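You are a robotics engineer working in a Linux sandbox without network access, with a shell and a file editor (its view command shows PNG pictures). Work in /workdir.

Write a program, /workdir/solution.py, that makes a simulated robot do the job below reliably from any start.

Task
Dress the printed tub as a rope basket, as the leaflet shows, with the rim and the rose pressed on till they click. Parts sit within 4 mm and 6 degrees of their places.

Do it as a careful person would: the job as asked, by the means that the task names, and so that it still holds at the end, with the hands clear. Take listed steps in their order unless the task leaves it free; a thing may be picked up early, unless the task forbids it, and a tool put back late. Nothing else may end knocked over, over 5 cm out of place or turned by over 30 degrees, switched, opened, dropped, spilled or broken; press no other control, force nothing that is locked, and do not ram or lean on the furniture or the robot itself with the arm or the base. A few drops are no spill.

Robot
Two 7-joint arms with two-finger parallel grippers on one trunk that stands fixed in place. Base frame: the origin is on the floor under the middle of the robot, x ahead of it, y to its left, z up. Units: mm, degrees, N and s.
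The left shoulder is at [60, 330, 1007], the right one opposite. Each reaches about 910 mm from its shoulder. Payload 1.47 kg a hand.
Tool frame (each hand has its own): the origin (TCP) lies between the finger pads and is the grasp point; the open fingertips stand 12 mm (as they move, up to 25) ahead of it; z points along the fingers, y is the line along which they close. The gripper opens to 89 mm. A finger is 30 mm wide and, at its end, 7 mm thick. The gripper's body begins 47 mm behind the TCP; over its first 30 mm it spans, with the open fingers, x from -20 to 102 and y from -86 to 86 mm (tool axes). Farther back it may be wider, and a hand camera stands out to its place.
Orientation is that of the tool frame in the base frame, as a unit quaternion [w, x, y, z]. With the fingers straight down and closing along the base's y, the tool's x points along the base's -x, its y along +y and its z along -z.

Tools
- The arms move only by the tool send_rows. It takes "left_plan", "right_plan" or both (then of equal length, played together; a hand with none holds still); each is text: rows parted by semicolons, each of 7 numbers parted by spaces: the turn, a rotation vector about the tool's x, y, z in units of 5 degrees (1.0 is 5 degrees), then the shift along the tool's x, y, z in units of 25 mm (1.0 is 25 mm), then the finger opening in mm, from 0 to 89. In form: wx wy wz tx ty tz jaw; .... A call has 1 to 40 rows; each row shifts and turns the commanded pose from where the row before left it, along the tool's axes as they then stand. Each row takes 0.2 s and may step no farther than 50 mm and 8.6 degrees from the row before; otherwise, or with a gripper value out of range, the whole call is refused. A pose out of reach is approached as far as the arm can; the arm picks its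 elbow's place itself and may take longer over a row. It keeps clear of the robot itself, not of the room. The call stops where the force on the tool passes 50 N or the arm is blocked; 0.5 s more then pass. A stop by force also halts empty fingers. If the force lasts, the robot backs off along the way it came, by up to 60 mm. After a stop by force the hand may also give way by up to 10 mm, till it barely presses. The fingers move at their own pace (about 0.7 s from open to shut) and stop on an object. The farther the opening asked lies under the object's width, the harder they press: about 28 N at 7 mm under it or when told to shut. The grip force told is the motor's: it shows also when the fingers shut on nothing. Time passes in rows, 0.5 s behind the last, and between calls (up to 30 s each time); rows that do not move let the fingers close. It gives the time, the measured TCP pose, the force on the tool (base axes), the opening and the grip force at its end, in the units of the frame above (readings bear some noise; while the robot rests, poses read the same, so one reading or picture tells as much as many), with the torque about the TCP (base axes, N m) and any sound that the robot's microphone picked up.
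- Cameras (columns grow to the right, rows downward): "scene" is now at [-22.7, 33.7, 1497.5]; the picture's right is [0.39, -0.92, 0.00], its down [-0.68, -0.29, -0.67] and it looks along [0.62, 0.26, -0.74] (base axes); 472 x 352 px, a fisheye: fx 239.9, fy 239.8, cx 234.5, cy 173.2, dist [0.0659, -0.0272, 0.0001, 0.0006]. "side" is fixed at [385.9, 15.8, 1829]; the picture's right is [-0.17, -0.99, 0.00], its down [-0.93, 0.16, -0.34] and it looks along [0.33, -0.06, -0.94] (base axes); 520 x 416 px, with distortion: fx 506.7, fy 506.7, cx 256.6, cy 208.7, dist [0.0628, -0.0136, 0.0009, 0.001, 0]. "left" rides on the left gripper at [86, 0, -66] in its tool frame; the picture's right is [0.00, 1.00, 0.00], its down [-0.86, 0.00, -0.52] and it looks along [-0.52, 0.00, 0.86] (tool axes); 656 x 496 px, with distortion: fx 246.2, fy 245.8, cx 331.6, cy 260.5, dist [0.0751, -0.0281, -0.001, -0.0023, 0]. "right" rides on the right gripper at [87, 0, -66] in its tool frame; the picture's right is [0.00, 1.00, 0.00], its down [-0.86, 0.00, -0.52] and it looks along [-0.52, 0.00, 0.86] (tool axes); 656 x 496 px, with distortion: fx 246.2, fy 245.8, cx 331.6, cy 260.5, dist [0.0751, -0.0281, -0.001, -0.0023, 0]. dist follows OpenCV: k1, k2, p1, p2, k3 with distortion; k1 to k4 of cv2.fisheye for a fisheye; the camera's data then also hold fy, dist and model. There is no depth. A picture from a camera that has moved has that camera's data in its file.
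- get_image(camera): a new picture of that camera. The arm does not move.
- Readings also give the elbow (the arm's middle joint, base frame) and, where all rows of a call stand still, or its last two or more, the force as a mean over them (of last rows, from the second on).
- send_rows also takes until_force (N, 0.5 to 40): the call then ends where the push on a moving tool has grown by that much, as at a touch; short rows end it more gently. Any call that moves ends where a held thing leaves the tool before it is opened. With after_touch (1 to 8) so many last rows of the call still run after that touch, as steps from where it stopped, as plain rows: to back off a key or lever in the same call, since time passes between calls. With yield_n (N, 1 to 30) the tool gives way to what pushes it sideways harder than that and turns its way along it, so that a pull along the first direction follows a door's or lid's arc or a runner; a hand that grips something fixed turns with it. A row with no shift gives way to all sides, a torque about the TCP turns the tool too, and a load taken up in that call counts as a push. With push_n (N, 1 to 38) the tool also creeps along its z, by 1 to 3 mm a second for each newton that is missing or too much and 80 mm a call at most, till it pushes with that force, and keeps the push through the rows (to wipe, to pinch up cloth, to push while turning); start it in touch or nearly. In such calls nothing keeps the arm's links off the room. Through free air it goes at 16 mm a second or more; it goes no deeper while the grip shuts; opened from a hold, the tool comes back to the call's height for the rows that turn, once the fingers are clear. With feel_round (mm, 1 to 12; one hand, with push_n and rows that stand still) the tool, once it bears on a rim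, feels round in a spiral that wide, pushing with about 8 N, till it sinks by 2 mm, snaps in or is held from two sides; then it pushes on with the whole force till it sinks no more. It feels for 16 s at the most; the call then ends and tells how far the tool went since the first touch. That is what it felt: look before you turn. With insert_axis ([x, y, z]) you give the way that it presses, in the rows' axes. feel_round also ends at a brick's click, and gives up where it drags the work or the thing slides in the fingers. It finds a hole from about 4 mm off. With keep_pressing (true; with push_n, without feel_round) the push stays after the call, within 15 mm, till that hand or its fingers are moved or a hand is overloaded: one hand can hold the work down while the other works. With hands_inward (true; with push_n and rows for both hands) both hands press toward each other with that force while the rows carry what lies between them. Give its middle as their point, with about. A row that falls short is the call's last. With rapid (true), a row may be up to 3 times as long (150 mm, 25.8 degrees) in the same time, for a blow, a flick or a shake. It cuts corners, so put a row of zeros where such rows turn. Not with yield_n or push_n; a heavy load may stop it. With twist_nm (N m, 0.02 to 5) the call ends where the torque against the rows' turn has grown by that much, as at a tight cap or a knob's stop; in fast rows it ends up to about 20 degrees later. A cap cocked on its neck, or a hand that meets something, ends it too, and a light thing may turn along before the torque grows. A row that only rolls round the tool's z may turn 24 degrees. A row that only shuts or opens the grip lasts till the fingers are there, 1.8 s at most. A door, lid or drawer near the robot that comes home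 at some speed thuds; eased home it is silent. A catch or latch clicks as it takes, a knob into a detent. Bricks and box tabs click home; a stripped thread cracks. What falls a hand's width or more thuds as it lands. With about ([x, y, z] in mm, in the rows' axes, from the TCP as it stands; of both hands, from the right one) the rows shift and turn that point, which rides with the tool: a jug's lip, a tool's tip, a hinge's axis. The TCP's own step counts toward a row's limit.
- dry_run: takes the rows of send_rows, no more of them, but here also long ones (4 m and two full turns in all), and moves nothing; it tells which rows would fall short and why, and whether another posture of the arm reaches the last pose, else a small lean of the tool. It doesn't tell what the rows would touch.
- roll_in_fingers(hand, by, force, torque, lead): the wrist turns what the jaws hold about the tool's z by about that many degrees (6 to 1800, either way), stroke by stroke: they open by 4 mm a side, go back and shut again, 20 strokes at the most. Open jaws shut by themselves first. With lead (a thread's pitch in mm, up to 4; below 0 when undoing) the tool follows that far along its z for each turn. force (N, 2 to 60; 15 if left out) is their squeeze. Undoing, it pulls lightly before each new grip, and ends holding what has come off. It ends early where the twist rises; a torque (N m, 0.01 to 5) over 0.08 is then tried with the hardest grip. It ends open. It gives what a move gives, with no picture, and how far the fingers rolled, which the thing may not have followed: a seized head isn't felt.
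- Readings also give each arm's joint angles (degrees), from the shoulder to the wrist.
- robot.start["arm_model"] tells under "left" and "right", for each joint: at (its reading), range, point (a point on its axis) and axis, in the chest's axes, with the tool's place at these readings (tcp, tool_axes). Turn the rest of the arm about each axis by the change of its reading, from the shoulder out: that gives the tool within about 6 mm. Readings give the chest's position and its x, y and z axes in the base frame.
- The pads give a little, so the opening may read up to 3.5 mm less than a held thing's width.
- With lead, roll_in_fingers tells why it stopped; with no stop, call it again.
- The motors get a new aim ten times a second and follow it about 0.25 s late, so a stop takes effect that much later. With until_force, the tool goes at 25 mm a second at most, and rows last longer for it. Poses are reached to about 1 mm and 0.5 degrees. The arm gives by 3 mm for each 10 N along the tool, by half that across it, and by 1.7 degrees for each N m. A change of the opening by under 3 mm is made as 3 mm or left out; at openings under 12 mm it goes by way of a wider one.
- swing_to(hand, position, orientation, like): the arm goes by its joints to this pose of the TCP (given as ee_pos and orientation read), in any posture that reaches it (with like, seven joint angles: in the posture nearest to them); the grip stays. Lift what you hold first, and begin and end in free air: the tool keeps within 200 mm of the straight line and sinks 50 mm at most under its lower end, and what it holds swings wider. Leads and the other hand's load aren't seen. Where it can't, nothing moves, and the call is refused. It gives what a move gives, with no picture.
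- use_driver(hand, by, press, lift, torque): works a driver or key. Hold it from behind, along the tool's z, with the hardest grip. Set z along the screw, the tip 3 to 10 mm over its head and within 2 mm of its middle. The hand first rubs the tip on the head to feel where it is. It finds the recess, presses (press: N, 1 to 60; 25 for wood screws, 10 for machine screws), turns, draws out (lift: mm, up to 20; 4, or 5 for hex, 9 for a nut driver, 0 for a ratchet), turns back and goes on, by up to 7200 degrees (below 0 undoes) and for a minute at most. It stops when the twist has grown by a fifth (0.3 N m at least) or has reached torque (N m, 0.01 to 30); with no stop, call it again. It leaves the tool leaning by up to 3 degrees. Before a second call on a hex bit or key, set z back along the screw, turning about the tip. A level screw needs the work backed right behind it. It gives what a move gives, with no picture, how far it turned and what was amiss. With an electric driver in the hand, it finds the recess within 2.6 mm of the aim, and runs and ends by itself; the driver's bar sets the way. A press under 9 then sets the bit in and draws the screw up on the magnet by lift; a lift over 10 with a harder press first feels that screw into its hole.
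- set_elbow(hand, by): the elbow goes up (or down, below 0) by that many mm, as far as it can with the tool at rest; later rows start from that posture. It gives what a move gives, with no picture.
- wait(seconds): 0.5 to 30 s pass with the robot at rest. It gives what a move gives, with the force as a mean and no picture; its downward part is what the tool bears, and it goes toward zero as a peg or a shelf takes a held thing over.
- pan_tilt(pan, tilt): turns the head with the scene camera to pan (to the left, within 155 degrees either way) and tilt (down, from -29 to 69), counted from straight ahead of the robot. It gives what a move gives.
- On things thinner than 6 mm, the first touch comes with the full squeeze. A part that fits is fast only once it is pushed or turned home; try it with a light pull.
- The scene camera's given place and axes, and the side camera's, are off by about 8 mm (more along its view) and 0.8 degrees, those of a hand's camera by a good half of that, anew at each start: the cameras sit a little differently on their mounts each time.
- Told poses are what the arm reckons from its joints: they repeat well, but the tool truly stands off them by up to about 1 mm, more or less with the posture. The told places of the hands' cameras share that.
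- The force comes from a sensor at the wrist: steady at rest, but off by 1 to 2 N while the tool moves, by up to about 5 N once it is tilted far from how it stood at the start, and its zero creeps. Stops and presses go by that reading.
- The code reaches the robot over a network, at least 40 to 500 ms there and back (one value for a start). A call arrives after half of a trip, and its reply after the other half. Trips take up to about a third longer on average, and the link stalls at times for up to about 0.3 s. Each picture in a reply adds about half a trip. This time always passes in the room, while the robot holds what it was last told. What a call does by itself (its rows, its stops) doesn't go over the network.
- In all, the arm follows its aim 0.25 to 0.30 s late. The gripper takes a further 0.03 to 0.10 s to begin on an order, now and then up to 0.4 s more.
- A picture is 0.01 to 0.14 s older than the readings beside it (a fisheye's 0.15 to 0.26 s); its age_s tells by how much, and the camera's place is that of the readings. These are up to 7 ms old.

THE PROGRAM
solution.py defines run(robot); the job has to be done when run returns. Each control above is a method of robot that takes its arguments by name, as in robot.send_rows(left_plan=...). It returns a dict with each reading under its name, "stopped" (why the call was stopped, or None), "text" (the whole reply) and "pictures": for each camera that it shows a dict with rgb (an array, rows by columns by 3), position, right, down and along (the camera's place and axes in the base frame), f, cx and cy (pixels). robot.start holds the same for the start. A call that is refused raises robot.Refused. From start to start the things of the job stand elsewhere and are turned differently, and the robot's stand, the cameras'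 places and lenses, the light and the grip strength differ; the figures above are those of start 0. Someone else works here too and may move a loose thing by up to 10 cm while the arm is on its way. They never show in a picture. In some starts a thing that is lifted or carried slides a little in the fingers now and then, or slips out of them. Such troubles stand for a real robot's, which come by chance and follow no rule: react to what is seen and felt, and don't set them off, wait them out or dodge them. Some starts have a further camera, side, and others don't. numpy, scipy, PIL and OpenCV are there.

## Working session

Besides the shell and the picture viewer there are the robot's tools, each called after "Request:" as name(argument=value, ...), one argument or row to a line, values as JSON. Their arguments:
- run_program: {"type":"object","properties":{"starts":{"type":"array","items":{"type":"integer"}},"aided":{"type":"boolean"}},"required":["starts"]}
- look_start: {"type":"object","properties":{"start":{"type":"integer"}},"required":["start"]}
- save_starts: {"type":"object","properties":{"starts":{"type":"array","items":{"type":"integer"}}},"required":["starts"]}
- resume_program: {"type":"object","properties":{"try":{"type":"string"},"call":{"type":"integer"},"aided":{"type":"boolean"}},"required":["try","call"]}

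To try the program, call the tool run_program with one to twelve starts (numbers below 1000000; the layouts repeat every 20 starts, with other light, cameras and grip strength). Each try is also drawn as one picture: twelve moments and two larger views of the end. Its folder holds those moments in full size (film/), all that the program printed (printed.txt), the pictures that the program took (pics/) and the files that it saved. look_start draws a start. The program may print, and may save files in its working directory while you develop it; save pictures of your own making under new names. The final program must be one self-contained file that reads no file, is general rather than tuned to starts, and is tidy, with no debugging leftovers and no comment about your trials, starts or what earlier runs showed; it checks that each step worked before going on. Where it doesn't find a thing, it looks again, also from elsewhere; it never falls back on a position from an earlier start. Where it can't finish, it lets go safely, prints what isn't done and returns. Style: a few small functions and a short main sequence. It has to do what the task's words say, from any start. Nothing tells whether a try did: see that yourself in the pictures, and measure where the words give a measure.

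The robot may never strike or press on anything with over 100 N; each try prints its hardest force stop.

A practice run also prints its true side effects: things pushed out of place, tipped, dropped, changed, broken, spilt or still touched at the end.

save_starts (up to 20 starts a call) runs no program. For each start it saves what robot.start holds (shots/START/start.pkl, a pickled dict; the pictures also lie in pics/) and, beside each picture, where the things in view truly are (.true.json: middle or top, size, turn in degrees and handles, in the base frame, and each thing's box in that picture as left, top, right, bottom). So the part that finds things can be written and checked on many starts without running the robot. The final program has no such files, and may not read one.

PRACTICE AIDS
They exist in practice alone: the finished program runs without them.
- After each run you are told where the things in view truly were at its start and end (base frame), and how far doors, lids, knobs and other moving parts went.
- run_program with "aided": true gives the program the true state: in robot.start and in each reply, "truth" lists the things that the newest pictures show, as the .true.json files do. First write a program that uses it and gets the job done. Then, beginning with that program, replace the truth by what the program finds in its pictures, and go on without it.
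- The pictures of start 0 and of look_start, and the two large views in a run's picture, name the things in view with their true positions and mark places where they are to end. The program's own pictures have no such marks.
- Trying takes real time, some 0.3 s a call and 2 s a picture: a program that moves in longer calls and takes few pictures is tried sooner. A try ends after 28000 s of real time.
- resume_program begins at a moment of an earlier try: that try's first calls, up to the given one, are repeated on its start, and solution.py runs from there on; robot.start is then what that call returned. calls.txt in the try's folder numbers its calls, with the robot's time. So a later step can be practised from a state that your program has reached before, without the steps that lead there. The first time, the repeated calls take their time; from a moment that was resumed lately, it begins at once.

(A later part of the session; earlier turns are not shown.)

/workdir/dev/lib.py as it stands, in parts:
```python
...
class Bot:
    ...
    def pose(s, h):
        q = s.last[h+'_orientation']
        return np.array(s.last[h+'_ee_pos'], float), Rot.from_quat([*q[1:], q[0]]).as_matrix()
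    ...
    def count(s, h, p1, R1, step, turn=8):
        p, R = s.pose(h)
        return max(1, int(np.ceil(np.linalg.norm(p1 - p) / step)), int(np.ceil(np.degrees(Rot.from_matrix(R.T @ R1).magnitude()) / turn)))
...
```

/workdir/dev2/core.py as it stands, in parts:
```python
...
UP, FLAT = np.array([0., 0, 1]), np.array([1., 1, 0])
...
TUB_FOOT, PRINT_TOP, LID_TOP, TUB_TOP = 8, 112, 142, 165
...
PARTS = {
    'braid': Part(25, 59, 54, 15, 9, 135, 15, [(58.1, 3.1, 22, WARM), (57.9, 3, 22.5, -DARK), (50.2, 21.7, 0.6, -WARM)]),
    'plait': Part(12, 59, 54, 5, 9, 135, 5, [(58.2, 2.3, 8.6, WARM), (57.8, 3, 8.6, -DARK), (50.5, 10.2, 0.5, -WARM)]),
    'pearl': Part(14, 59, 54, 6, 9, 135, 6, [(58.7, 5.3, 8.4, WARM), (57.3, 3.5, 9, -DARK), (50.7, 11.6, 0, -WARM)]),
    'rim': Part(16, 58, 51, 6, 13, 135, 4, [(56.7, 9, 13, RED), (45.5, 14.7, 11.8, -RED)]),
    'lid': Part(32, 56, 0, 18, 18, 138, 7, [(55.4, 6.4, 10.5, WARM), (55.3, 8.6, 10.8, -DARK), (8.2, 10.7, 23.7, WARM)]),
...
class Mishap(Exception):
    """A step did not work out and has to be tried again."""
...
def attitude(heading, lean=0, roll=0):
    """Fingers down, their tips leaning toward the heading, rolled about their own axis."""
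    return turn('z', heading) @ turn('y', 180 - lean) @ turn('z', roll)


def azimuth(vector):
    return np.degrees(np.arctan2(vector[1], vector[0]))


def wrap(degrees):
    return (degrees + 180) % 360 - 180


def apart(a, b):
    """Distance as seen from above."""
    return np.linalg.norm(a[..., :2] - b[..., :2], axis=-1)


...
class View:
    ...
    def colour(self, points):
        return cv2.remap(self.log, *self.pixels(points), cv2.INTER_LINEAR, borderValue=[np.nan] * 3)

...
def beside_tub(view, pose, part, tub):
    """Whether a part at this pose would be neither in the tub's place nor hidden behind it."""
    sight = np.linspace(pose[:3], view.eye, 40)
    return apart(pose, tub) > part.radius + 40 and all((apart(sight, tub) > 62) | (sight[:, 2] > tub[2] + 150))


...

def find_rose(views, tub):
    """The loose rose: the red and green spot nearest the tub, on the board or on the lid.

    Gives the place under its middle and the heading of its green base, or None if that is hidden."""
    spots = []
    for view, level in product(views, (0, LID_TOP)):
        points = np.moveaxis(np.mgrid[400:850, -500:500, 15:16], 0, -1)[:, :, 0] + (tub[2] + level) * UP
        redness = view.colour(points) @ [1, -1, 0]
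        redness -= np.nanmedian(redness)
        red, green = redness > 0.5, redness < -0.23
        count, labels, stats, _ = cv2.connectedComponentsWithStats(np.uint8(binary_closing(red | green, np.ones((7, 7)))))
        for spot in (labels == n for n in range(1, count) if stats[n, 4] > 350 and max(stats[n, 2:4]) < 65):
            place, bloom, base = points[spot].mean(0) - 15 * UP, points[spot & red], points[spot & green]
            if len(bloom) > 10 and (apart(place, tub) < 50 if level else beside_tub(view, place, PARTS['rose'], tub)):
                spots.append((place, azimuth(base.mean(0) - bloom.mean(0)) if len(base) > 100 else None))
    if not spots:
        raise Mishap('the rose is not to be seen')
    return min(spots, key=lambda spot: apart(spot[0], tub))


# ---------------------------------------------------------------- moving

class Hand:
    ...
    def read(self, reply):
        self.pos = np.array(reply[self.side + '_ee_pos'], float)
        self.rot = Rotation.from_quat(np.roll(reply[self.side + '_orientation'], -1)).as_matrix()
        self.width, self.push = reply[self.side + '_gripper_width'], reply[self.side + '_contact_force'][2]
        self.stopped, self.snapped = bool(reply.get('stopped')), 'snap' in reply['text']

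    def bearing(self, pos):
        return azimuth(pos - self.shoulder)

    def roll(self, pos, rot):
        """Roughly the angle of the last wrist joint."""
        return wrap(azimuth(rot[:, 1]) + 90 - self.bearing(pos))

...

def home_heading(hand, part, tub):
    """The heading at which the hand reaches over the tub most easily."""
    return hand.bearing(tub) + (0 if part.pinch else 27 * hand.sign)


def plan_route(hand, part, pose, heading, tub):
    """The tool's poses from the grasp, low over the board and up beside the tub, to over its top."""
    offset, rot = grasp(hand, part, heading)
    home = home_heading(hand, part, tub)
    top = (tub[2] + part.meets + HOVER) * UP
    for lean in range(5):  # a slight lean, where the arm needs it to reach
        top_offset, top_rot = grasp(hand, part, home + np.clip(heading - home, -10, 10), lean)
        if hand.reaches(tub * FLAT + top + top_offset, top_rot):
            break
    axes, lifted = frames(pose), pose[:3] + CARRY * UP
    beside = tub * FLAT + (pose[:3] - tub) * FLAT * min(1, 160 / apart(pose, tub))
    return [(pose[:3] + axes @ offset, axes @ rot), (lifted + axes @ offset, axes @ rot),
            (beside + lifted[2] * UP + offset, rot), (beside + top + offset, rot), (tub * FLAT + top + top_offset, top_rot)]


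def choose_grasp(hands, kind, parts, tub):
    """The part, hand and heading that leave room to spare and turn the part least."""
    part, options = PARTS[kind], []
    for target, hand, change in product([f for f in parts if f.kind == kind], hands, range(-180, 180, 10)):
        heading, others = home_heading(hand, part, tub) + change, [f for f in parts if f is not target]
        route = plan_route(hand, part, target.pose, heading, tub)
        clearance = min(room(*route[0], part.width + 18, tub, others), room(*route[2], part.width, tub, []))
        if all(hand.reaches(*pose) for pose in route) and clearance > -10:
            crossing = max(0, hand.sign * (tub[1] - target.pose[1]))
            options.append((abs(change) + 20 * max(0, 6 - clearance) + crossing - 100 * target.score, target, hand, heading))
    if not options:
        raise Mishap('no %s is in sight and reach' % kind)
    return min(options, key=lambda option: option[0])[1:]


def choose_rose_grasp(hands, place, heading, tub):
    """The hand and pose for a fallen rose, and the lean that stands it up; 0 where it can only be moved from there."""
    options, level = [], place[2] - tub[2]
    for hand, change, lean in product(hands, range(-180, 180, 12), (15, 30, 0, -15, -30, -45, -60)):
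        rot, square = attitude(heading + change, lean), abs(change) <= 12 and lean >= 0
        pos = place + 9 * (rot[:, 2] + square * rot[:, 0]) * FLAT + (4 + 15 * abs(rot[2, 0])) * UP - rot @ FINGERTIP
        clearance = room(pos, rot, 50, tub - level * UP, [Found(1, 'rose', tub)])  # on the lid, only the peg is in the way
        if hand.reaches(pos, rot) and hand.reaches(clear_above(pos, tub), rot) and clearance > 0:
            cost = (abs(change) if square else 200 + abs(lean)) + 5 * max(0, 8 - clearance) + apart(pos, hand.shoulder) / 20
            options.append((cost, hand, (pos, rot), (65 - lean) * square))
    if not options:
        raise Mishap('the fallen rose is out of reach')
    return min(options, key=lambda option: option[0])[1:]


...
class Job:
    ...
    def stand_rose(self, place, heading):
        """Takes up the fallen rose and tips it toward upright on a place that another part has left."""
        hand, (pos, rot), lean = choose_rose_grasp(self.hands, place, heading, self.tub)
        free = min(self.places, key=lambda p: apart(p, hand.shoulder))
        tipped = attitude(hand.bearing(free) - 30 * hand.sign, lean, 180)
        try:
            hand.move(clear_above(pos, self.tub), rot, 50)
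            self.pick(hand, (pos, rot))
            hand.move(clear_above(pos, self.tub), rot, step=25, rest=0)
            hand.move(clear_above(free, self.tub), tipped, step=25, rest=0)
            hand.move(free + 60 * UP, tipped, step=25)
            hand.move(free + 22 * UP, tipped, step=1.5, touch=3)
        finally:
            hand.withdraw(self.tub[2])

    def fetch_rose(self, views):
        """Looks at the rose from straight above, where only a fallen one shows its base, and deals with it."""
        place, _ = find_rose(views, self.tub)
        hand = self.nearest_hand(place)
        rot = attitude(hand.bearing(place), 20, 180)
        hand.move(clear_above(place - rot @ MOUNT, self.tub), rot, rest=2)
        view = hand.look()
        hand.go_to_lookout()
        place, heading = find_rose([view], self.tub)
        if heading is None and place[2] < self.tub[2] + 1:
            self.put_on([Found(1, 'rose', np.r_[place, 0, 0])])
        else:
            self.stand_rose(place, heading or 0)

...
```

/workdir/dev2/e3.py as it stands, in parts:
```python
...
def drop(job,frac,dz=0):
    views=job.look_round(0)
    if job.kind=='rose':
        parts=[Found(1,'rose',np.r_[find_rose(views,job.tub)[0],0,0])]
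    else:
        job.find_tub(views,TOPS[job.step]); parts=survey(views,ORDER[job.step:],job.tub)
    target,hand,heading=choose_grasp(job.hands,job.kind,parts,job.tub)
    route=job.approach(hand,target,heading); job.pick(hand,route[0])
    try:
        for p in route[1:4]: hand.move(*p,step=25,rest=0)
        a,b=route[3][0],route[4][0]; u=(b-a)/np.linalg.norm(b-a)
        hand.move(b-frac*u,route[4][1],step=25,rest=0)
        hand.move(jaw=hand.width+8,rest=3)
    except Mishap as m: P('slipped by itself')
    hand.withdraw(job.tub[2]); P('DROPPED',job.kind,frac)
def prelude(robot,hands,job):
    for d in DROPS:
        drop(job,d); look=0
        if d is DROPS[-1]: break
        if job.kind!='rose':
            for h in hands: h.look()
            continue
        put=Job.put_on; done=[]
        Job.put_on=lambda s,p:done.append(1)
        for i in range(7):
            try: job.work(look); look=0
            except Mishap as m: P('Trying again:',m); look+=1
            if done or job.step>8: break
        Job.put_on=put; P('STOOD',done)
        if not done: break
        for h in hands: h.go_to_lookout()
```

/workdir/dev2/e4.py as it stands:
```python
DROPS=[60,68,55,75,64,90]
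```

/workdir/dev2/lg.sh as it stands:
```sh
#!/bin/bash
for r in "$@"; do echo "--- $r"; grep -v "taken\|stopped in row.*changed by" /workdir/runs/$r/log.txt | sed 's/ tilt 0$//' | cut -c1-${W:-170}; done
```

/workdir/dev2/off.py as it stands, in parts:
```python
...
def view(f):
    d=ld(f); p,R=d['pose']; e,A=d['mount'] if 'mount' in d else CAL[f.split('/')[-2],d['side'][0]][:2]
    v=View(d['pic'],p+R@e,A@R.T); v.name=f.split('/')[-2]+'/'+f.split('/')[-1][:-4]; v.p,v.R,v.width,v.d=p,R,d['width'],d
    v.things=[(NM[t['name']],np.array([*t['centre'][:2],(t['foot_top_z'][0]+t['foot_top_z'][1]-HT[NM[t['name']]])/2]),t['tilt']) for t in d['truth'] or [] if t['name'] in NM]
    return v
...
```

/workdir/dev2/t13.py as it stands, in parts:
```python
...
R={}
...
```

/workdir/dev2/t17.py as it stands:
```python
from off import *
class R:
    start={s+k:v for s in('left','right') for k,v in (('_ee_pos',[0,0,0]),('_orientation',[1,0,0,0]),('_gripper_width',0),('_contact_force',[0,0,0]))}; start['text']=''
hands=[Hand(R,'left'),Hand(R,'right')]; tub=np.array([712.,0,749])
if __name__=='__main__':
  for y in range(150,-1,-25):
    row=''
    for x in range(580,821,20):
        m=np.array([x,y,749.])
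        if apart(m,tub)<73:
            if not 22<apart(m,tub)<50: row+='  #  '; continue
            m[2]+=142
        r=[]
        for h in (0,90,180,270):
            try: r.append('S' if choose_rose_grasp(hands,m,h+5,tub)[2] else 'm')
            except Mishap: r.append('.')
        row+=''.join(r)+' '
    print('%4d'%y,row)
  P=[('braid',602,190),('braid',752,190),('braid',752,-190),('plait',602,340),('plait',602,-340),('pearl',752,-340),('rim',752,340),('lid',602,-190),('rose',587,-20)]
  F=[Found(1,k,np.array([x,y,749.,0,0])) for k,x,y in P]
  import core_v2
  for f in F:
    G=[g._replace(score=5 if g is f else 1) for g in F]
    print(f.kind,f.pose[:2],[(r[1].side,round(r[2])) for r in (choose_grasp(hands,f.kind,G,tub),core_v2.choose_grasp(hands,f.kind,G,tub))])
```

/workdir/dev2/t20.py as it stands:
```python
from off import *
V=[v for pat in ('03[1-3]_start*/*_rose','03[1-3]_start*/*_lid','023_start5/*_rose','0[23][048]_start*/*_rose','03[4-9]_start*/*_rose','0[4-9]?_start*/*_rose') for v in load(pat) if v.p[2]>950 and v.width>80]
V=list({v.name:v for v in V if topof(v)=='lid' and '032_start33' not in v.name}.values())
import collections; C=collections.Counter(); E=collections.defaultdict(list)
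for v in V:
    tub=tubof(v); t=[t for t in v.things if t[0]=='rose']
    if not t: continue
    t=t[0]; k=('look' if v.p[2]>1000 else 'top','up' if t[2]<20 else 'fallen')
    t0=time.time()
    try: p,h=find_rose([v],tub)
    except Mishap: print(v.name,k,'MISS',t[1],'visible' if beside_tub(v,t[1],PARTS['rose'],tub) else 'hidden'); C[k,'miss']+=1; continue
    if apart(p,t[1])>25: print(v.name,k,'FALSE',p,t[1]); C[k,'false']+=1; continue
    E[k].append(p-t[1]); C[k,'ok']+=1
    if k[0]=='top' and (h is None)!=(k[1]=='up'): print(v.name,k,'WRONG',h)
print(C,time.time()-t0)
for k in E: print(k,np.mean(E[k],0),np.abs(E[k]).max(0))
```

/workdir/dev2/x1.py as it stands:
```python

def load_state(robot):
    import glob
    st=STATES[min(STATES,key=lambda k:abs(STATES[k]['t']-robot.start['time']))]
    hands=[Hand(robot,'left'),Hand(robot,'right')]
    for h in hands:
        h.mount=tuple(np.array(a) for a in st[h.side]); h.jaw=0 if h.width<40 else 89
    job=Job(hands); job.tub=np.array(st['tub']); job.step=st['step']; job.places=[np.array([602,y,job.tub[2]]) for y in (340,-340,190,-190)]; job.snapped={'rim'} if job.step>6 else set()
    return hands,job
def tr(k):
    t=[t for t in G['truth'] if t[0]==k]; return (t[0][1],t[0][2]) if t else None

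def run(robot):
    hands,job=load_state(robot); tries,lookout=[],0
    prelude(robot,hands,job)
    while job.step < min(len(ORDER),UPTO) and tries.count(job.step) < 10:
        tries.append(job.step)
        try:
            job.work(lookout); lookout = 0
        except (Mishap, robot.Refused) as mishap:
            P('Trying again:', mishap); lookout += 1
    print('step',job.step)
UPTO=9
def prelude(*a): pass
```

View /workdir/v/a.png

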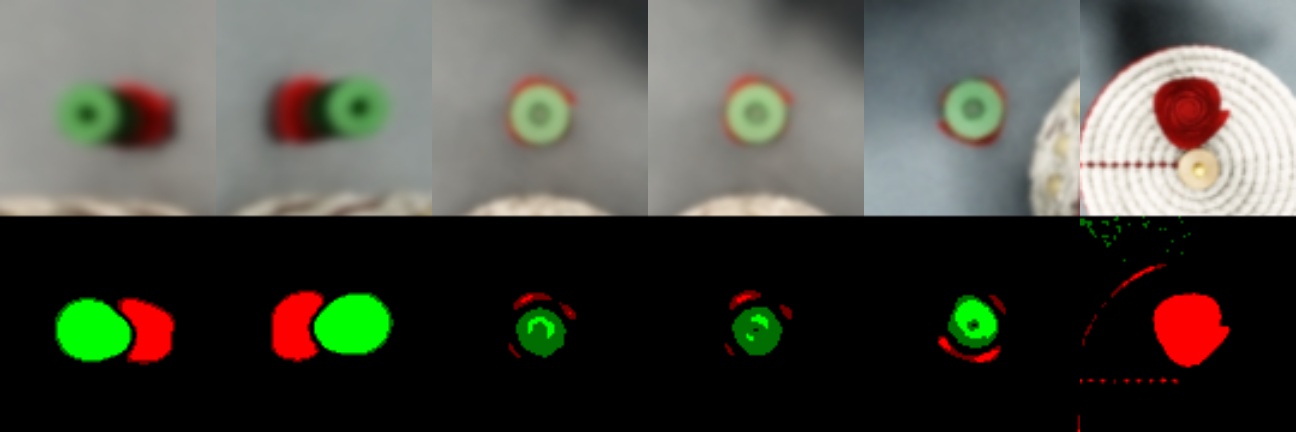

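```bash
cd /workdir/dev2 && python - <<'E'
s=open('core.py').read()
def rep(a,b,n=1):
    global s
    assert s.count(a)==n,(a,s.count(a))
    s=s.replace(a,b)
rep('''        redness = view.colour(points) @ [1, -1, 0]
        redness -= np.nanmedian(redness)
        red, green = redness > 0.5, redness < -0.23
''','''        colour = view.colour(points)
        colour -= np.nanmedian(colour, (0, 1))
        red, green = colour @ [1, -1, 0] > 0.3, colour @ [-1, 2, -1] > 0.35
''')
open('core.py','w').write(s)
t=open('t20.py').read()
t=t.replace("and '032_start33' not in v.name","and '032_start33' not in v.name and not v.name.startswith('038')").replace("v.p[2]>950","v.p[2]>950 and (v.p[2]>1000 or v.R[2,0]>0)")
open('t20.py','w').write(t)
E
python t20.py
```

```text
030_start5/005_r_rose ('look', 'up') MISS [607. 342. 749.] visible
030_start5/008_r_rose ('look', 'up') MISS [607. 342. 749.] visible
034_start41/005_r_rose ('look', 'fallen') MISS [609.  160.  749.5] hidden
036_start41/006_r_rose ('top', 'up') MISS [689.  -3. 893.] hidden
036_start41/007_l_rose ('look', 'fallen') MISS [ 607.  -337.   749.5] visible
036_start41/010_l_rose ('look', 'up') MISS [ 608. -337.  749.] visible
036_start41/013_l_rose ('look', 'up') MISS [ 608. -337.  749.] visible
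036_start41/016_l_rose ('look', 'fallen') MISS [ 626.  -280.   749.5] visible
036_start41/022_l_rose ('look', 'up') FALSE [ 681.8 -456.9  749. ] [ 604. -332.  749.]
036_start41/025_l_rose ('look', 'up') MISS [ 604. -332.  749.] visible
036_start41/028_l_rose ('look', 'up') MISS [702. -41. 893.] hidden
036_start41/029_r_rose ('look', 'up') MISS [702. -41. 893.] hidden
036_start41/030_r_rose ('top', 'up') FALSE [ 670.8 -467.1  749. ] [702. -41. 893.]
036_start41/031_l_rose ('look', 'up') MISS [ 598. -342.  749.] visible
036_start41/034_l_rose ('look', 'up') MISS [ 598. -342.  749.] visible
036_start41/037_l_rose ('look', 'fallen') MISS [702.  -39.  893.5] hidden
036_start41/039_r_rose ('top', 'fallen') FALSE [ 670.8 -467.1  749. ] [702.  -39.  893.5]
036_start41/040_l_rose ('look', 'up') MISS [ 602. -342.  749.] visible
036_start41/043_l_rose ('look', 'up') MISS [ 602. -342.  749.] visible
036_start41/046_l_rose ('look', 'fallen') MISS [683. -83. 749.] hidden
036_start41/049_l_rose ('look', 'fallen') MISS [683. -83. 749.] hidden
036_start41/052_l_rose ('look', 'fallen') FALSE [ 605.7 -467.4  749. ] [683. -83. 749.]
036_start41/055_l_rose ('look', 'fallen') MISS [683. -83. 749.] hidden
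036_start41/058_l_rose ('look', 'fallen') MISS [683. -83. 749.] hidden
036_start41/061_l_rose ('look', 'fallen') MISS [683. -83. 749.] hidden
036_start41/067_l_rose ('look', 'fallen') MISS [683. -83. 749.] hidden
036_start41/070_l_rose ('look', 'fallen') FALSE [ 636.7 -439.2  749. ] [683. -83. 749.]
036_start41/073_l_rose ('look', 'fallen') FALSE [ 683.  -454.5  749. ] [683. -83. 749.]
Counter({(('look', 'fallen'), 'ok'): 93, (('look', 'up'), 'ok'): 86, (('top', 'fallen'), 'ok'): 41, (('top', 'up'), 'ok'): 37, (('look', 'up'), 'miss'): 11, (('look', 'fallen'), 'miss'): 10, (('look', 'fallen'), 'false'): 3, (('top', 'up'), 'miss'): 1, (('look', 'up'), 'false'): 1, (('top', 'up'), 'false'): 1, (('top', 'fallen'), 'false'): 1}) 0.21462154388427734
('top', 'up') [1.3 0.6 0. ] [4.1 2.2 0. ]
('look', 'up') [ 2.2 -0.2 -0. ] [8.7 8.6 2. ]
('look', 'fallen') [ 1.7  0.3 -0.4] [6.2 5.  2.5]
('top', 'fallen') [ 0.7 -0.4 -0.3] [2.7 2.2 1. ]
```

```bash
cd /workdir/dev2 && sed -i 's/red, green = colour @ \[1, -1, 0\] > 0.3, colour @ \[-1, 2, -1\] > 0.35/red, green = colour @ [1, -1, 0] > 0.4, colour[..., 1] - colour[..., ::2].max(-1) > 0.13/' core.py && python t20.py | grep -v "MISS.*hidden$" ; python t20.py | grep "89[0-9]"
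```

```text
030_start5/005_r_rose ('look', 'up') MISS [607. 342. 749.] visible
036_start41/006_r_rose ('top', 'up') FALSE [ 663. -467.  749.] [689.  -3. 893.]
036_start41/007_l_rose ('look', 'fallen') MISS [ 607.  -337.   749.5] visible
036_start41/010_l_rose ('look', 'up') MISS [ 608. -337.  749.] visible
036_start41/013_l_rose ('look', 'up') MISS [ 608. -337.  749.] visible
036_start41/016_l_rose ('look', 'fallen') FALSE [787.7 439.4 749. ] [ 626.  -280.   749.5]
036_start41/025_l_rose ('look', 'up') MISS [ 604. -332.  749.] visible
036_start41/030_r_rose ('top', 'up') FALSE [ 670.8 -467.5  749. ] [702. -41. 893.]
036_start41/031_l_rose ('look', 'up') MISS [ 598. -342.  749.] visible
036_start41/037_l_rose ('look', 'fallen') FALSE [836.1 412.6 749. ] [702.  -39.  893.5]
036_start41/039_r_rose ('top', 'fallen') FALSE [ 670.9 -467.4  749. ] [702.  -39.  893.5]
036_start41/040_l_rose ('look', 'up') MISS [ 602. -342.  749.] visible
036_start41/043_l_rose ('look', 'up') FALSE [835.8 415.2 749. ] [ 602. -342.  749.]
036_start41/049_l_rose ('look', 'fallen') FALSE [ 685.1 -466.1  749. ] [683. -83. 749.]
036_start41/052_l_rose ('look', 'fallen') FALSE [ 607.4 -468.2  749. ] [683. -83. 749.]
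036_start41/055_l_rose ('look', 'fallen') FALSE [838.4 417.1 749. ] [683. -83. 749.]
036_start41/061_l_rose ('look', 'fallen') FALSE [ 684.1 -466.4  749. ] [683. -83. 749.]
036_start41/067_l_rose ('look', 'fallen') FALSE [838.9 417.1 749. ] [683. -83. 749.]
036_start41/073_l_rose ('look', 'fallen') FALSE [ 686.7 -454.4  749. ] [683. -83. 749.]
Counter({(('look', 'fallen'), 'ok'): 93, (('look', 'up'), 'ok'): 89, (('top', 'fallen'), 'ok'): 41, (('top', 'up'), 'ok'): 37, (('look', 'up'), 'miss'): 8, (('look', 'fallen'), 'false'): 8, (('look', 'fallen'), 'miss'): 5, (('top', 'up'), 'false'): 2, (('top', 'fallen'), 'false'): 1, (('look', 'up'), 'false'): 1}) 0.320939302444458
('top', 'up') [1.3 0.6 0. ] [4.1 2.2 0. ]
('look', 'up') [ 2.2 -0.1 -0. ] [8.9 8.9 2. ]
('look', 'fallen') [ 1.6  0.3 -0.4] [5.9 4.8 2.5]
('top', 'fallen') [ 0.8 -0.2 -0.3] [2.8 2.4 1. ]
036_start41/006_r_rose ('top', 'up') FALSE [ 663. -467.  749.] [689.  -3. 893.]
036_start41/028_l_rose ('look', 'up') MISS [702. -41. 893.] hidden
036_start41/029_r_rose ('look', 'up') MISS [702. -41. 893.] hidden
036_start41/030_r_rose ('top', 'up') FALSE [ 670.8 -467.5  749. ] [702. -41. 893.]
036_start41/037_l_rose ('look', 'fallen') FALSE [836.1 412.6 749. ] [702.  -39.  893.5]
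036_start41/039_r_rose ('top', 'fallen') FALSE [ 670.9 -467.4  749. ] [702.  -39.  893.5]
```

```bash
cd /workdir/dev2 && python - <<'E'
s=open('core.py').read()
a=s.index('def find_rose'); b=s.index('# ---------------------------------------------------------------- moving')
s=s[:a]+'''def find_rose(views, tub, near, within):
    """The loose rose, on the board or on the lid: the nearest red and green spot of its size.

    Gives the place under its middle and the heading of its green base, or None if that is hidden."""
    spots = []
    for view, level in product(views, (0, LID_TOP)):
        points = np.moveaxis(np.mgrid[400:830, -450:450, 15:16], 0, -1)[:, :, 0] + (tub[2] + level) * UP
        colour = view.colour(points)
        red, green, blue = np.moveaxis(colour - np.nanmedian(colour, (0, 1)), -1, 0)
        base, allowed = green - np.maximum(red, blue) > 0.13, apart(points, tub) < 53 if level else apart(points, tub) > 60
        vivid = binary_closing(base | (red - green > 0.5), np.ones((7, 7))) & allowed
        count, labels, stats, _ = cv2.connectedComponentsWithStats(np.uint8(vivid))
        for spot in (labels == n for n in range(1, count) if stats[n, 4] > 350 and max(stats[n, 2:4]) < 65):
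            middle, stem = points[spot].mean(0), points[spot & base]
            if apart(middle, near) < within and (level or beside_tub(view, middle, PARTS['rose'], tub)):
                spots.append((middle - 15 * UP, azimuth(stem.mean(0) - middle) if len(stem) > 100 else None))
    if not spots:
        raise Mishap('the rose is not to be seen')
    return min(spots, key=lambda spot: apart(spot[0], near))


'''+s[b:]
s=s.replace('find_rose(views, self.tub)','find_rose(views, self.tub, self.tub, 450)').replace('find_rose([view], self.tub)','find_rose([view], self.tub, place, 30)')
open('core.py','w').write(s)
t=open('t20.py').read()
t=t.replace("find_rose([v],tub)","find_rose([v],tub,*((tub,450) if k[0]=='look' else (t[1],30)))")
open('t20.py','w').write(t)
e=open('e3.py').read().replace('find_rose(views,job.tub)','find_rose(views,job.tub,job.tub,450)'); open('e3.py','w').write(e)
E
python t20.py
```

```text
031_start14/054_r_lid ('look', 'up') FALSE [759.5   0.8 891. ] [587. -20. 749.]
031_start18/041_r_lid ('look', 'up') FALSE [760.2   2.  891. ] [587. -20. 749.]
032_start39/056_r_lid ('look', 'up') FALSE [748.3  26.3 891. ] [587. -20. 749.]
030_start5/005_r_rose ('look', 'up') MISS [607. 342. 749.] visible
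034_start41/005_r_rose ('look', 'fallen') MISS [609.  160.  749.5] hidden
036_start41/007_l_rose ('look', 'fallen') FALSE [784.7 439.4 749. ] [ 607.  -337.   749.5]
036_start41/010_l_rose ('look', 'up') MISS [ 608. -337.  749.] visible
036_start41/013_l_rose ('look', 'up') MISS [ 608. -337.  749.] visible
036_start41/016_l_rose ('look', 'fallen') FALSE [787.2 439.3 749. ] [ 626.  -280.   749.5]
036_start41/025_l_rose ('look', 'up') FALSE [789.  439.5 749. ] [ 604. -332.  749.]
036_start41/040_l_rose ('look', 'up') FALSE [787.8 439.7 749. ] [ 602. -342.  749.]
036_start41/043_l_rose ('look', 'up') FALSE [787.3 439.1 749. ] [ 602. -342.  749.]
036_start41/046_l_rose ('look', 'fallen') FALSE [789.3 439.2 749. ] [683. -83. 749.]
036_start41/049_l_rose ('look', 'fallen') MISS [683. -83. 749.] hidden
036_start41/052_l_rose ('look', 'fallen') MISS [683. -83. 749.] hidden
036_start41/055_l_rose ('look', 'fallen') MISS [683. -83. 749.] hidden
036_start41/058_l_rose ('look', 'fallen') FALSE [788.  439.2 749. ] [683. -83. 749.]
036_start41/061_l_rose ('look', 'fallen') MISS [683. -83. 749.] hidden
036_start41/067_l_rose ('look', 'fallen') MISS [683. -83. 749.] hidden
036_start41/070_l_rose ('look', 'fallen') MISS [683. -83. 749.] hidden
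036_start41/073_l_rose ('look', 'fallen') MISS [683. -83. 749.] hidden
Counter({(('look', 'fallen'), 'ok'): 94, (('look', 'up'), 'ok'): 89, (('top', 'fallen'), 'ok'): 42, (('top', 'up'), 'ok'): 39, (('look', 'fallen'), 'miss'): 8, (('look', 'up'), 'false'): 6, (('look', 'fallen'), 'false'): 4, (('look', 'up'), 'miss'): 3}) 0.16924214363098145
('top', 'up') [ 1.3  0.7 -0.1] [4.1 3.1 2. ]
('look', 'up') [ 2.3  0.2 -0.1] [ 9.2 10.1  2. ]
('look', 'fallen') [ 1.6  0.5 -0.4] [5.7 7.3 2.5]
('top', 'fallen') [ 1.3 -0.2 -0.3] [3.  2.7 2.5]
```

```bash
cd /workdir/dev2 && python - <<'E'
s=open('core.py').read()
a=s.index("        base, allowed = green"); b=s.index("    if not spots:")
s=s[:a]+'''        bloom, base = red - green > 0.42, green - np.maximum(red, blue) > 0.13
        allowed = apart(points, tub) < 53 if level else apart(points, tub) > 60
        count, labels, stats, _ = cv2.connectedComponentsWithStats(np.uint8(binary_closing(bloom | base, np.ones((7, 7))) & allowed))
        for spot in (labels == n for n in range(1, count) if stats[n, 4] > 350 and max(stats[n, 2:4]) < 65):
            middle, stem = points[spot].mean(0), points[spot & base]
            if bloom[spot].any() and apart(middle, near) < within and (level or beside_tub(view, middle, PARTS['rose'], tub)):
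                spots.append((middle - 15 * UP, azimuth(stem.mean(0) - middle) if len(stem) > 100 else None))
'''+s[b:]
open('core.py','w').write(s)
E
python t20.py | grep -v "hidden$"; ./mk.sh states.py x1.py e3.py e4.py
```

```text
030_start5/005_r_rose ('look', 'up') MISS [607. 342. 749.] visible
030_start5/008_r_rose ('look', 'up') MISS [607. 342. 749.] visible
036_start41/007_l_rose ('look', 'fallen') FALSE [785.6 439.5 749. ] [ 607.  -337.   749.5]
036_start41/010_l_rose ('look', 'up') MISS [ 608. -337.  749.] visible
036_start41/013_l_rose ('look', 'up') MISS [ 608. -337.  749.] visible
036_start41/016_l_rose ('look', 'fallen') FALSE [787.8 439.3 749. ] [ 626.  -280.   749.5]
036_start41/022_l_rose ('look', 'up') MISS [ 604. -332.  749.] visible
036_start41/025_l_rose ('look', 'up') MISS [ 604. -332.  749.] visible
036_start41/031_l_rose ('look', 'up') MISS [ 598. -342.  749.] visible
036_start41/040_l_rose ('look', 'up') MISS [ 602. -342.  749.] visible
036_start41/043_l_rose ('look', 'up') FALSE [787.7 439.1 749. ] [ 602. -342.  749.]
036_start41/058_l_rose ('look', 'fallen') FALSE [788.2 439.2 749. ] [683. -83. 749.]
Counter({(('look', 'fallen'), 'ok'): 94, (('look', 'up'), 'ok'): 89, (('top', 'fallen'), 'ok'): 42, (('top', 'up'), 'ok'): 38, (('look', 'fallen'), 'miss'): 9, (('look', 'up'), 'miss'): 8, (('look', 'fallen'), 'false'): 3, (('top', 'up'), 'miss'): 1, (('look', 'up'), 'false'): 1}) 0.1465592384338379
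('top', 'up') [ 1.3  0.7 -0.1] [4.1 3.2 2. ]
('look', 'up') [ 2.3  0.1 -0.1] [ 9.  10.1  2. ]
('look', 'fallen') [ 1.6  0.5 -0.4] [5.8 7.2 2.5]
('top', 'fallen') [ 0.9 -0.1 -0.3] [2.8 2.6 2.5]
```

Request:
resume_program(
  try="033_start40",
  call=185,
  aided=true,
)

```text
start 40: the program ran to its end; ended at 930 s after 222 calls; force stops 0; side effects: none; picture: runs/040_start40/film.png
truly, at the start (base frame, mm): printed tub middle [712.0, 0.0, 816.0], turned -90.0 degrees; braid hoop middle [602.0, 190.0, 761.0], turned -90.0 degrees; braid hoop middle [752.0, -190.0, 761.0], turned -90.0 degrees; plait hoop middle [602.0, 340.0, 755.0], turned -90.0 degrees; pearl hoop middle [752.0, -340.0, 756.0], turned -90.0 degrees; plait hoop middle [602.0, -340.0, 755.0], turned -90.0 degrees; braid hoop middle [752.0, 190.0, 761.0], turned -90.0 degrees; coiled tub lid middle [602.0, -190.0, 765.0], turned -90.0 degrees; satin rim middle [752.0, 340.0, 757.0], turned -90.0 degrees; rose knob middle [587.0, -20.0, 762.0], turned -90.0 degrees
truly, at the end (base frame, mm): printed tub middle [714.0, 0.0, 816.0], turned -90.0 degrees; braid hoop middle [713.0, 1.0, 857.0], turned -91.0 degrees; braid hoop middle [713.0, 1.0, 769.0], turned -90.0 degrees; plait hoop middle [713.0, 1.0, 839.0], turned -89.0 degrees; pearl hoop middle [714.0, 1.0, 826.0], turned -90.0 degrees; plait hoop middle [713.0, 1.0, 813.0], turned -90.0 degrees; braid hoop middle [713.0, 1.0, 794.0], turned -90.0 degrees; coiled tub lid middle [714.0, 1.0, 896.0], turned -90.0 degrees; satin rim middle [714.0, 0.0, 879.0], turned -89.0 degrees; rose knob middle [702.0, -51.0, 906.0], turned -176.0 degrees; grey work board middle [677.0, 0.0, 744.0], turned -90.0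 degrees; napkin middle [876.0, 562.0, 758.0], its own corners [[880.0, 675.0, 741.0], [917.0, 583.0, 741.0], [835.0, 468.0, 741.0], [790.0, 622.0, 741.0]], 33% lying open; leaflet middle [992.0, -237.0, 873.0], turned -88.0 degrees
step 8
```

```bash
cd /workdir/dev2 && W=110 ./lg.sh 040_start40 | grep -v "== step\|tub #\|survey\| grasp \[\|picked" | awk '/rose #/{l=$0; next} {if(l)print l; l=""; print}' | head -70
```

```text
--- 040_start40
451    rose #2 [591.5 -18.8 748.7] None err [ 4.5  1.2 -0.3]
486 DROPPED rose 60
496    rose #6 [618.7 -11.6 748.7] -176 err [-1.3  1.4 -1.3] tilt 151
496    rose grasp right [614.7 -11.9 780.2] 0
541    rose #9 [ 599.8 -340.6  748.7] -116 err [ 0.8  2.4 -0.3] tilt 180
541    rose grasp right [ 603.8 -332.6  777.1] 65
582    rose #12 [ 602.5 -348.2  748.7] -150 err [-2.5 -0.2 -1.3] tilt 80
582    rose grasp right [ 610.3 -343.7  777.1] 65
620    rose #15 [ 607.5 -337.5  748.7] None err [-0.5  0.5 -0.3]
620 STOOD [1]
624    rose #17 [ 613.4 -332.5  748.7] 87 err [ 5.4  5.5 -0.3]
650      right [689.4 -62.4 964. ] F -0.4 w 38.9 ['heard: thud'] 
658 DROPPED rose 68
668    rose #21 [ 672.5 -145.3  748.7] None err [-0.5  0.7 -0.3]
668 STOOD [1]
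671    rose #23 [ 673.5 -142.6  748.7] None err [ 0.5  3.4 -0.3]
705 DROPPED rose 55
705    rose #26 [703.6 -35.6 890.7] 101 err [ 1.6 15.4 -2.3]
714    find_rose MISHAP the rose is not to be seen
714 Trying again: the rose is not to be seen
718    rose #29 [706.8 -35.6 890.7] 83 err [ 4.8 15.4 -2.3]
727    find_rose MISHAP the rose is not to be seen
727 Trying again: the rose is not to be seen
732    rose #32 [700.5 -39.2 890.7] 126 err [-1.5 11.8 -2.3]
742    find_rose MISHAP the rose is not to be seen
742 Trying again: the rose is not to be seen
746    rose #35 [704.  -30.9 890.7] 88 err [ 2.  20.1 -2.3]
757    find_rose MISHAP the rose is not to be seen
757 Trying again: the rose is not to be seen
760    rose #38 [702.5 -35.3 890.7] 101 err [ 0.5 15.7 -2.3]
769    find_rose MISHAP the rose is not to be seen
769 Trying again: the rose is not to be seen
773    rose #41 [707.  -35.1 890.7] 83 err [ 5.  15.9 -2.3]
783    find_rose MISHAP the rose is not to be seen
783 Trying again: the rose is not to be seen
788    rose #44 [700.6 -39.3 890.7] 126 err [-1.4 11.7 -2.3]
797    find_rose MISHAP the rose is not to be seen
797 Trying again: the rose is not to be seen
797 STOOD []
797    rose #47 [704.9 -37.  890.7] None err [ 2.9 14.  -2.3]
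807    find_rose MISHAP the rose is not to be seen
807 Trying again: the rose is not to be seen
811    rose #50 [707.  -35.3 890.7] 85 err [ 5.  15.7 -2.3]
820    find_rose MISHAP the rose is not to be seen
820 Trying again: the rose is not to be seen
825    rose #53 [700.6 -38.7 890.7] 125 err [-1.4 12.3 -2.3]
835    find_rose MISHAP the rose is not to be seen
835 Trying again: the rose is not to be seen
839    rose #56 [704.  -30.1 890.7] 88 err [ 2.  20.9 -2.3]
849    find_rose MISHAP the rose is not to be seen
849 Trying again: the rose is not to be seen
853    rose #59 [702.8 -34.8 890.7] 102 err [ 0.8 16.2 -2.3]
862    find_rose MISHAP the rose is not to be seen
862 Trying again: the rose is not to be seen
866    rose #62 [706.5 -35.3 890.7] 84 err [ 4.5 15.7 -2.3]
875    find_rose MISHAP the rose is not to be seen
875 Trying again: the rose is not to be seen
880    rose #65 [700.9 -39.4 890.7] 125 err [-1.1 11.6 -2.3]
889    find_rose MISHAP the rose is not to be seen
889 Trying again: the rose is not to be seen
893    rose #68 [703.  -27.6 890.7] 84 err [ 1.  23.4 -2.3]
903    find_rose MISHAP the rose is not to be seen
903 Trying again: the rose is not to be seen
907    rose #71 [702.9 -34.  890.7] 100 err [ 0.9 17.  -2.3]
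916    find_rose MISHAP the rose is not to be seen
916 Trying again: the rose is not to be seen
920    rose #74 [706.4 -35.7 890.7] 85 err [ 4.4 15.3 -2.3]
930    find_rose MISHAP the rose is not to be seen
930 Trying again: the rose is not to be seen
```

```bash
cd /workdir/dev2 && sed -i 's/stats\[n, 4\] > 350/stats[n, 4] > 240/' core.py && python t20.py | grep -v "MISS" | cut -c1-200; echo "DROPS=[55,75,64,90,10,52]" > e4.py; sed -i 's/for i in range(7)/for i in range(5)/; s/if not done: break/if not done: raise SystemExit/' e3.py; ./mk.sh states.py x1.py e3.py e4.py
```

```text
036_start41/007_l_rose ('look', 'fallen') FALSE [785.6 439.5 749. ] [ 607.  -337.   749.5]
036_start41/016_l_rose ('look', 'fallen') FALSE [787.8 439.3 749. ] [ 626.  -280.   749.5]
036_start41/043_l_rose ('look', 'up') FALSE [787.7 439.1 749. ] [ 602. -342.  749.]
036_start41/058_l_rose ('look', 'fallen') FALSE [788.2 439.2 749. ] [683. -83. 749.]
Counter({(('look', 'up'), 'ok'): 131, (('look', 'fallen'), 'ok'): 99, (('top', 'up'), 'ok'): 57, (('top', 'fallen'), 'ok'): 45, (('look', 'up'), 'miss'): 10, (('look', 'fallen'), 'miss'): 10, (('look'
('top', 'up') [ 1.2  2.1 -0.6] [4.1 6.3 2. ]
('look', 'up') [ 2.   3.7 -0.6] [ 9.  23.9  2. ]
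('look', 'fallen') [ 1.6  0.6 -0.5] [5.8 7.2 2.5]
('top', 'fallen') [ 0.8 -0.  -0.4] [2.8 2.6 2.5]
```

Request:
resume_program(
  try="033_start40",
  call=185,
  aided=true,
)

```text
start 40: the program crashed; ended at 940 s after 209 calls; force stops 0; side effects: none; picture: runs/041_start40/film.png
truly, at the start (base frame, mm): printed tub middle [712.0, 0.0, 816.0], turned -90.0 degrees; braid hoop middle [602.0, 190.0, 761.0], turned -90.0 degrees; braid hoop middle [752.0, -190.0, 761.0], turned -90.0 degrees; plait hoop middle [602.0, 340.0, 755.0], turned -90.0 degrees; pearl hoop middle [752.0, -340.0, 756.0], turned -90.0 degrees; plait hoop middle [602.0, -340.0, 755.0], turned -90.0 degrees; braid hoop middle [752.0, 190.0, 761.0], turned -90.0 degrees; coiled tub lid middle [602.0, -190.0, 765.0], turned -90.0 degrees; satin rim middle [752.0, 340.0, 757.0], turned -90.0 degrees; rose knob middle [587.0, -20.0, 762.0], turned -90.0 degrees
truly, at the end (base frame, mm): printed tub middle [714.0, 0.0, 816.0], turned -90.0 degrees; braid hoop middle [714.0, 2.0, 857.0], turned -90.0 degrees; braid hoop middle [714.0, 2.0, 769.0], turned -89.0 degrees; plait hoop middle [713.0, 1.0, 839.0], turned -89.0 degrees; pearl hoop middle [714.0, 2.0, 826.0], turned -90.0 degrees; plait hoop middle [714.0, 2.0, 813.0], turned -89.0 degrees; braid hoop middle [714.0, 2.0, 794.0], turned -89.0 degrees; coiled tub lid middle [715.0, 2.0, 896.0], turned -91.0 degrees; satin rim middle [714.0, 0.0, 879.0], turned -89.0 degrees; rose knob middle [685.0, -70.0, 762.0], turned 70.0 degrees; grey work board middle [677.0, 0.0, 744.0], turned -90.0 degrees; leaflet middle [992.0, -237.0, 873.0], turned -88.0 degrees
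Traceback (most recent call last):
  File "solution.py", line 728, in run
    prelude(robot,hands,job)
    ~~~~~~~^^^^^^^^^^^^^^^^^
  File "solution.py", line 757, in prelude
    drop(job,d); look=0
    ~~~~^^^^^^^
  File "solution.py", line 746, in drop
    target,hand,heading=choose_grasp(job.hands,job.kind,parts,job.tub)
                        ~~~~~~~~~~~~^^^^^^^^^^^^^^^^^^^^^^^^^^^^^^^^^^
  File "solution.py", line 681, in g
    try: r=f(*a,**k)
           ~^^^^^^^^
  File "solution.py", line 397, in choose_grasp
    raise Mishap('no %s is in sight and reach' % kind)
<run_path>.Mishap: no rose is in sight and reach
```

```bash
cd /workdir/dev2 && W=110 ./lg.sh 041_start40 | grep -v "== step\|tub #\|survey\| grasp \[\|picked" | awk '/rose #/{l=$0; next} {if(l)print l; l=""; print}' | head -60
```

```text
--- 041_start40
451    rose #2 [591.5 -18.8 748.7] None err [ 4.5  1.2 -0.3]
485 DROPPED rose 55
494    rose #6 [669.9  -5.1 890.7] None err [ 7.9  1.9 -2.3]
494    rose grasp right [654.4  -5.1 923.4] 35
537    rose #9 [ 613.  -333.9  748.7] 31 err [ 2.   3.1 -1.3] tilt 80
537    rose grasp right [ 599.7 -341.7  781.4] 35
583    rose #12 [ 608.2 -336.5  748.7] None err [ 0.2  1.5 -0.3]
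583 STOOD [1]
586    rose #14 [ 614.1 -332.1  748.7] 88 err [ 6.1  5.9 -0.3]
612      right [688.7 -67.5 964.6] F -0.6 w 39.1 ['heard: thud'] 
620 DROPPED rose 75
628    rose #18 [ 664.2 -123.5  748.7] -115 err [-1.8 -0.5 -1.3] tilt 80
628    rose grasp right [ 664.2 -123.5  777.1] 0
671    rose #21 [ 603.1 -337.8  748.7] 30 err [ 2.1  3.2 -0.8] tilt 80
671    rose grasp right [ 589.8 -345.6  781.4] 35
718    rose #24 [ 609.  -335.4  748.7] None err [ 0.   0.6 -0.3]
718 STOOD [1]
721    rose #26 [ 613.5 -330.7  748.7] 86 err [ 4.5  5.3 -0.3]
747      right [691.2 -57.  963.5] F 0.0 w 39.1 ['heard: thud'] 
755 DROPPED rose 64
764    rose #30 [696.1 -70.9 748.7] 81 err [ 0.1  1.1 -3.8] tilt 110
764    rose grasp right [693.6 -86.2 781.4] 35
806    rose #33 [ 614.8 -331.9  748.7] -149 err [-3.2  0.1 -0.8] tilt 80
806    rose grasp right [ 622.5 -327.3  777.1] 65
846    rose #36 [ 606.5 -334.4  748.7] None err [-0.5  1.6 -0.3]
846 STOOD [1]
849    rose #38 [ 611.7 -330.7  748.7] 86 err [ 4.7  5.3 -0.3]
876      right [682.2 -81.3 963.6] F -0.6 w 39.1 ['heard: thud'] 
883 DROPPED rose 90
892    rose #42 [688.3 -80.5 748.7] None err [-0.7  2.5 -0.3]
892 STOOD [1]
896    rose #44 [689.9 -78.  748.7] None err [ 0.9  5.  -0.3]
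919      right [688.2 -76.9 962.5] F 0.0 w 30.7 ['right hand out of reach, approached as far as the arm can: r
919 slipped by itself
920      right [688.2 -76.9 962.4] F -0.2 w 45.1 ['heard: thud'] 
922      right [686.3 -77.5 968.4] F -0.3 w 45.1 ['right hand out of reach, approached as far as the arm can: 
926 DROPPED rose 10
936    rose #48 [684.1 -67.9 748.7] None err [-0.9  2.1 -0.3]
936 STOOD [1]
939    rose #50 [685.7 -66.6 748.7] None err [ 0.7  3.4 -0.3]
939    choose_grasp MISHAP no rose is in sight and reach
```

```bash
cd /workdir/dev2 && awk '$1>=896 && $1<=926' /workdir/runs/041_start40/log.txt | cut -c1-330; cat ../dev/kin.py | head -60
```

```text
896    rose #44 [689.9 -78.  748.7] None err [ 0.9  5.  -0.3] tilt 0
896    grasp [689.9 -78. ] right 70
904    survey #45 rose [688.6 -83.5 748.7   0.    0. ] 0.64 err [-0.4 -0.5 -0.3] tilt 0
911    picked 30.7 [ 0.9 -0.3  0.2]
919      right [688.2 -76.9 962.5] F 0.0 w 30.7 ['right hand out of reach, approached as far as the arm can: row 8 (row 8: the arm is stretched; short by 3.0 mm and 7.0 degrees)'] [15.3, 63.0, 3.2, 21.4, 13.1, 100.0, 75.1]
919 slipped by itself
920      right [688.2 -76.9 962.4] F -0.2 w 45.1 ['heard: thud'] 
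922      right [686.3 -77.5 968.4] F -0.3 w 45.1 ['right hand out of reach, approached as far as the arm can: row 1 (row 1: the arm is stretched; short by 9.0 mm and 0.0 degrees)'] [15.3, 60.4, 3.8, 25.1, 12.3, 98.8, 75.1]
926 DROPPED rose 10
926 == step 8 rose in place False [-4.8 29.5  0. ] 0.12
926    tub #47 [717.3   2.8 748.7] 0.51 err [ 3.3  2.8 -0.3] tilt 0
926    rose #47 [685.8 -66.  748.7] None err [ 0.8  4.  -0.3] tilt 0
import numpy as np, pickle
from scipy.spatial.transform import Rotation as Rot
from scipy.optimize import least_squares
class Kin:
    def __init__(s,st,h):
        m=st['arm_model'][h]; s.at=np.array(m['at']); s.rng=np.array(m['range']); s.pt=np.array(m['point'])+st['chest position']; s.ax=np.array(m['axis'])
        s.tcp=np.array(m['tcp'])+st['chest position']; s.R=np.array(m['tool_axes']).T
    def fk(s,q):
        p=s.tcp.copy();R=s.R.copy()
        Ms=Rot.from_rotvec(s.ax*np.radians(q-s.at)[:,None]).as_matrix()
        for i in range(6,-1,-1):
            p=s.pt[i]+Ms[i]@(p-s.pt[i]); R=Ms[i]@R
        return p,R
    def ik(s,p,R,q0):
        def f(q):
            a,B=s.fk(q); return np.r_[a-p,200*Rot.from_matrix(B@R.T).as_rotvec(),.003*(q-q0)]
        r=least_squares(f,np.clip(q0,s.rng[:,0]+1,s.rng[:,1]-1),bounds=s.rng.T)
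        return r.x,np.linalg.norm(r.fun[:6])
```

```bash
cd /workdir/dev2 && python - <<'E'
s=open('core.py').read()
def rep(a,b,n=1):
    global s
    assert s.count(a)==n,(a,s.count(a))
    s=s.replace(a,b)
rep('''def home_heading(hand, part, tub):
    """The heading at which the hand reaches over the tub most easily."""
    return hand.bearing(tub) + (0 if part.pinch else 27 * hand.sign)
''','''def home_heading(hand, part, tub, side):
    """The heading at which the hand reaches over the tub most easily, to this side of the wrist's end stop."""
    return hand.bearing(tub) + (0 if part.pinch else 27 * side)
''')
rep('home = home_heading(hand, part, tub)\n','home = home_heading(hand, part, tub, -np.sign(hand.roll(pose[:3] + offset, rot)))\n')
rep('np.clip(heading - home, -10, 10)','np.clip(wrap(heading - home), -10, 10)')
rep('home_heading(hand, part, tub) + change','home_heading(hand, part, tub, hand.sign) + change')
rep('''    """The hand and pose for a fallen rose, and the lean that stands it up; 0 where it can only be moved from there."""''',
    '''    """The hand and pose for a stray rose, and the lean to set it down with: tipped upright if that can be, else as it is."""''')
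rep('''rot, square = attitude(heading + change, lean), abs(change) <= 12 and lean >= 0''','''rot, square = attitude((heading or 0) + change, lean), heading is not None and abs(change) <= 12 and lean >= 0''')
rep('(65 - lean) * square))','65 * square - lean))')
rep("'the fallen rose is out of reach'","'the rose is out of reach'")
rep('''        if heading is None and place[2] < self.tub[2] + 1:''','''        if heading is None and apart(place, self.tub) > 110:''')
rep('self.stand_rose(place, heading or 0)','self.stand_rose(place, heading)')
rep('"""Takes up the fallen rose and tips it toward upright on a place that another part has left."""','"""Takes up a fallen or hemmed-in rose and sets it down on a place that another part has left."""')
open('core.py','w').write(s)
E
python t17.py | tail -9; echo "DROPS=[90,88,10,52,35]" > e4.py; ./mk.sh states.py x1.py e3.py e4.py
```

```text
braid [602. 190.] [('left', -27), ('left', -27)]
braid [752. 190.] [('left', -27), ('left', -27)]
braid [ 752. -190.] [('right', 27), ('right', 27)]
plait [602. 340.] [('left', -27), ('left', -27)]
plait [ 602. -340.] [('right', 27), ('right', 27)]
pearl [ 752. -340.] [('right', 27), ('right', 27)]
rim [752. 340.] [('left', -27), ('left', -27)]
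lid [ 602. -190.] [('right', 0), ('right', 0)]
rose [587. -20.] [('right', 0), ('right', 0)]
```

Request:
resume_program(
  try="033_start40",
  call=185,
  aided=true,
)

```text
start 40: the program ran to its end; ended at 942 s after 214 calls; force stops 0; side effects: none; picture: runs/042_start40/film.png
truly, at the start (base frame, mm): printed tub middle [712.0, 0.0, 816.0], turned -90.0 degrees; braid hoop middle [602.0, 190.0, 761.0], turned -90.0 degrees; braid hoop middle [752.0, -190.0, 761.0], turned -90.0 degrees; plait hoop middle [602.0, 340.0, 755.0], turned -90.0 degrees; pearl hoop middle [752.0, -340.0, 756.0], turned -90.0 degrees; plait hoop middle [602.0, -340.0, 755.0], turned -90.0 degrees; braid hoop middle [752.0, 190.0, 761.0], turned -90.0 degrees; coiled tub lid middle [602.0, -190.0, 765.0], turned -90.0 degrees; satin rim middle [752.0, 340.0, 757.0], turned -90.0 degrees; rose knob middle [587.0, -20.0, 762.0], turned -90.0 degrees
truly, at the end (base frame, mm): printed tub middle [715.0, 0.0, 816.0], turned -90.0 degrees; braid hoop middle [714.0, 1.0, 857.0], turned -91.0 degrees; braid hoop middle [714.0, 1.0, 769.0], turned -90.0 degrees; plait hoop middle [714.0, 1.0, 839.0], turned -89.0 degrees; pearl hoop middle [715.0, 1.0, 826.0], turned -90.0 degrees; plait hoop middle [714.0, 1.0, 813.0], turned -90.0 degrees; braid hoop middle [714.0, 1.0, 794.0], turned -90.0 degrees; coiled tub lid middle [715.0, 1.0, 896.0], turned -90.0 degrees; satin rim middle [715.0, 0.0, 879.0], turned -89.0 degrees; rose knob middle [715.0, 1.0, 919.0], turned 9.0 degrees; grey work board middle [677.0, 0.0, 744.0], turned -90.0 degrees; leaflet middle [992.0, -237.0, 873.0], turned -88.0 degrees
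step 9
```

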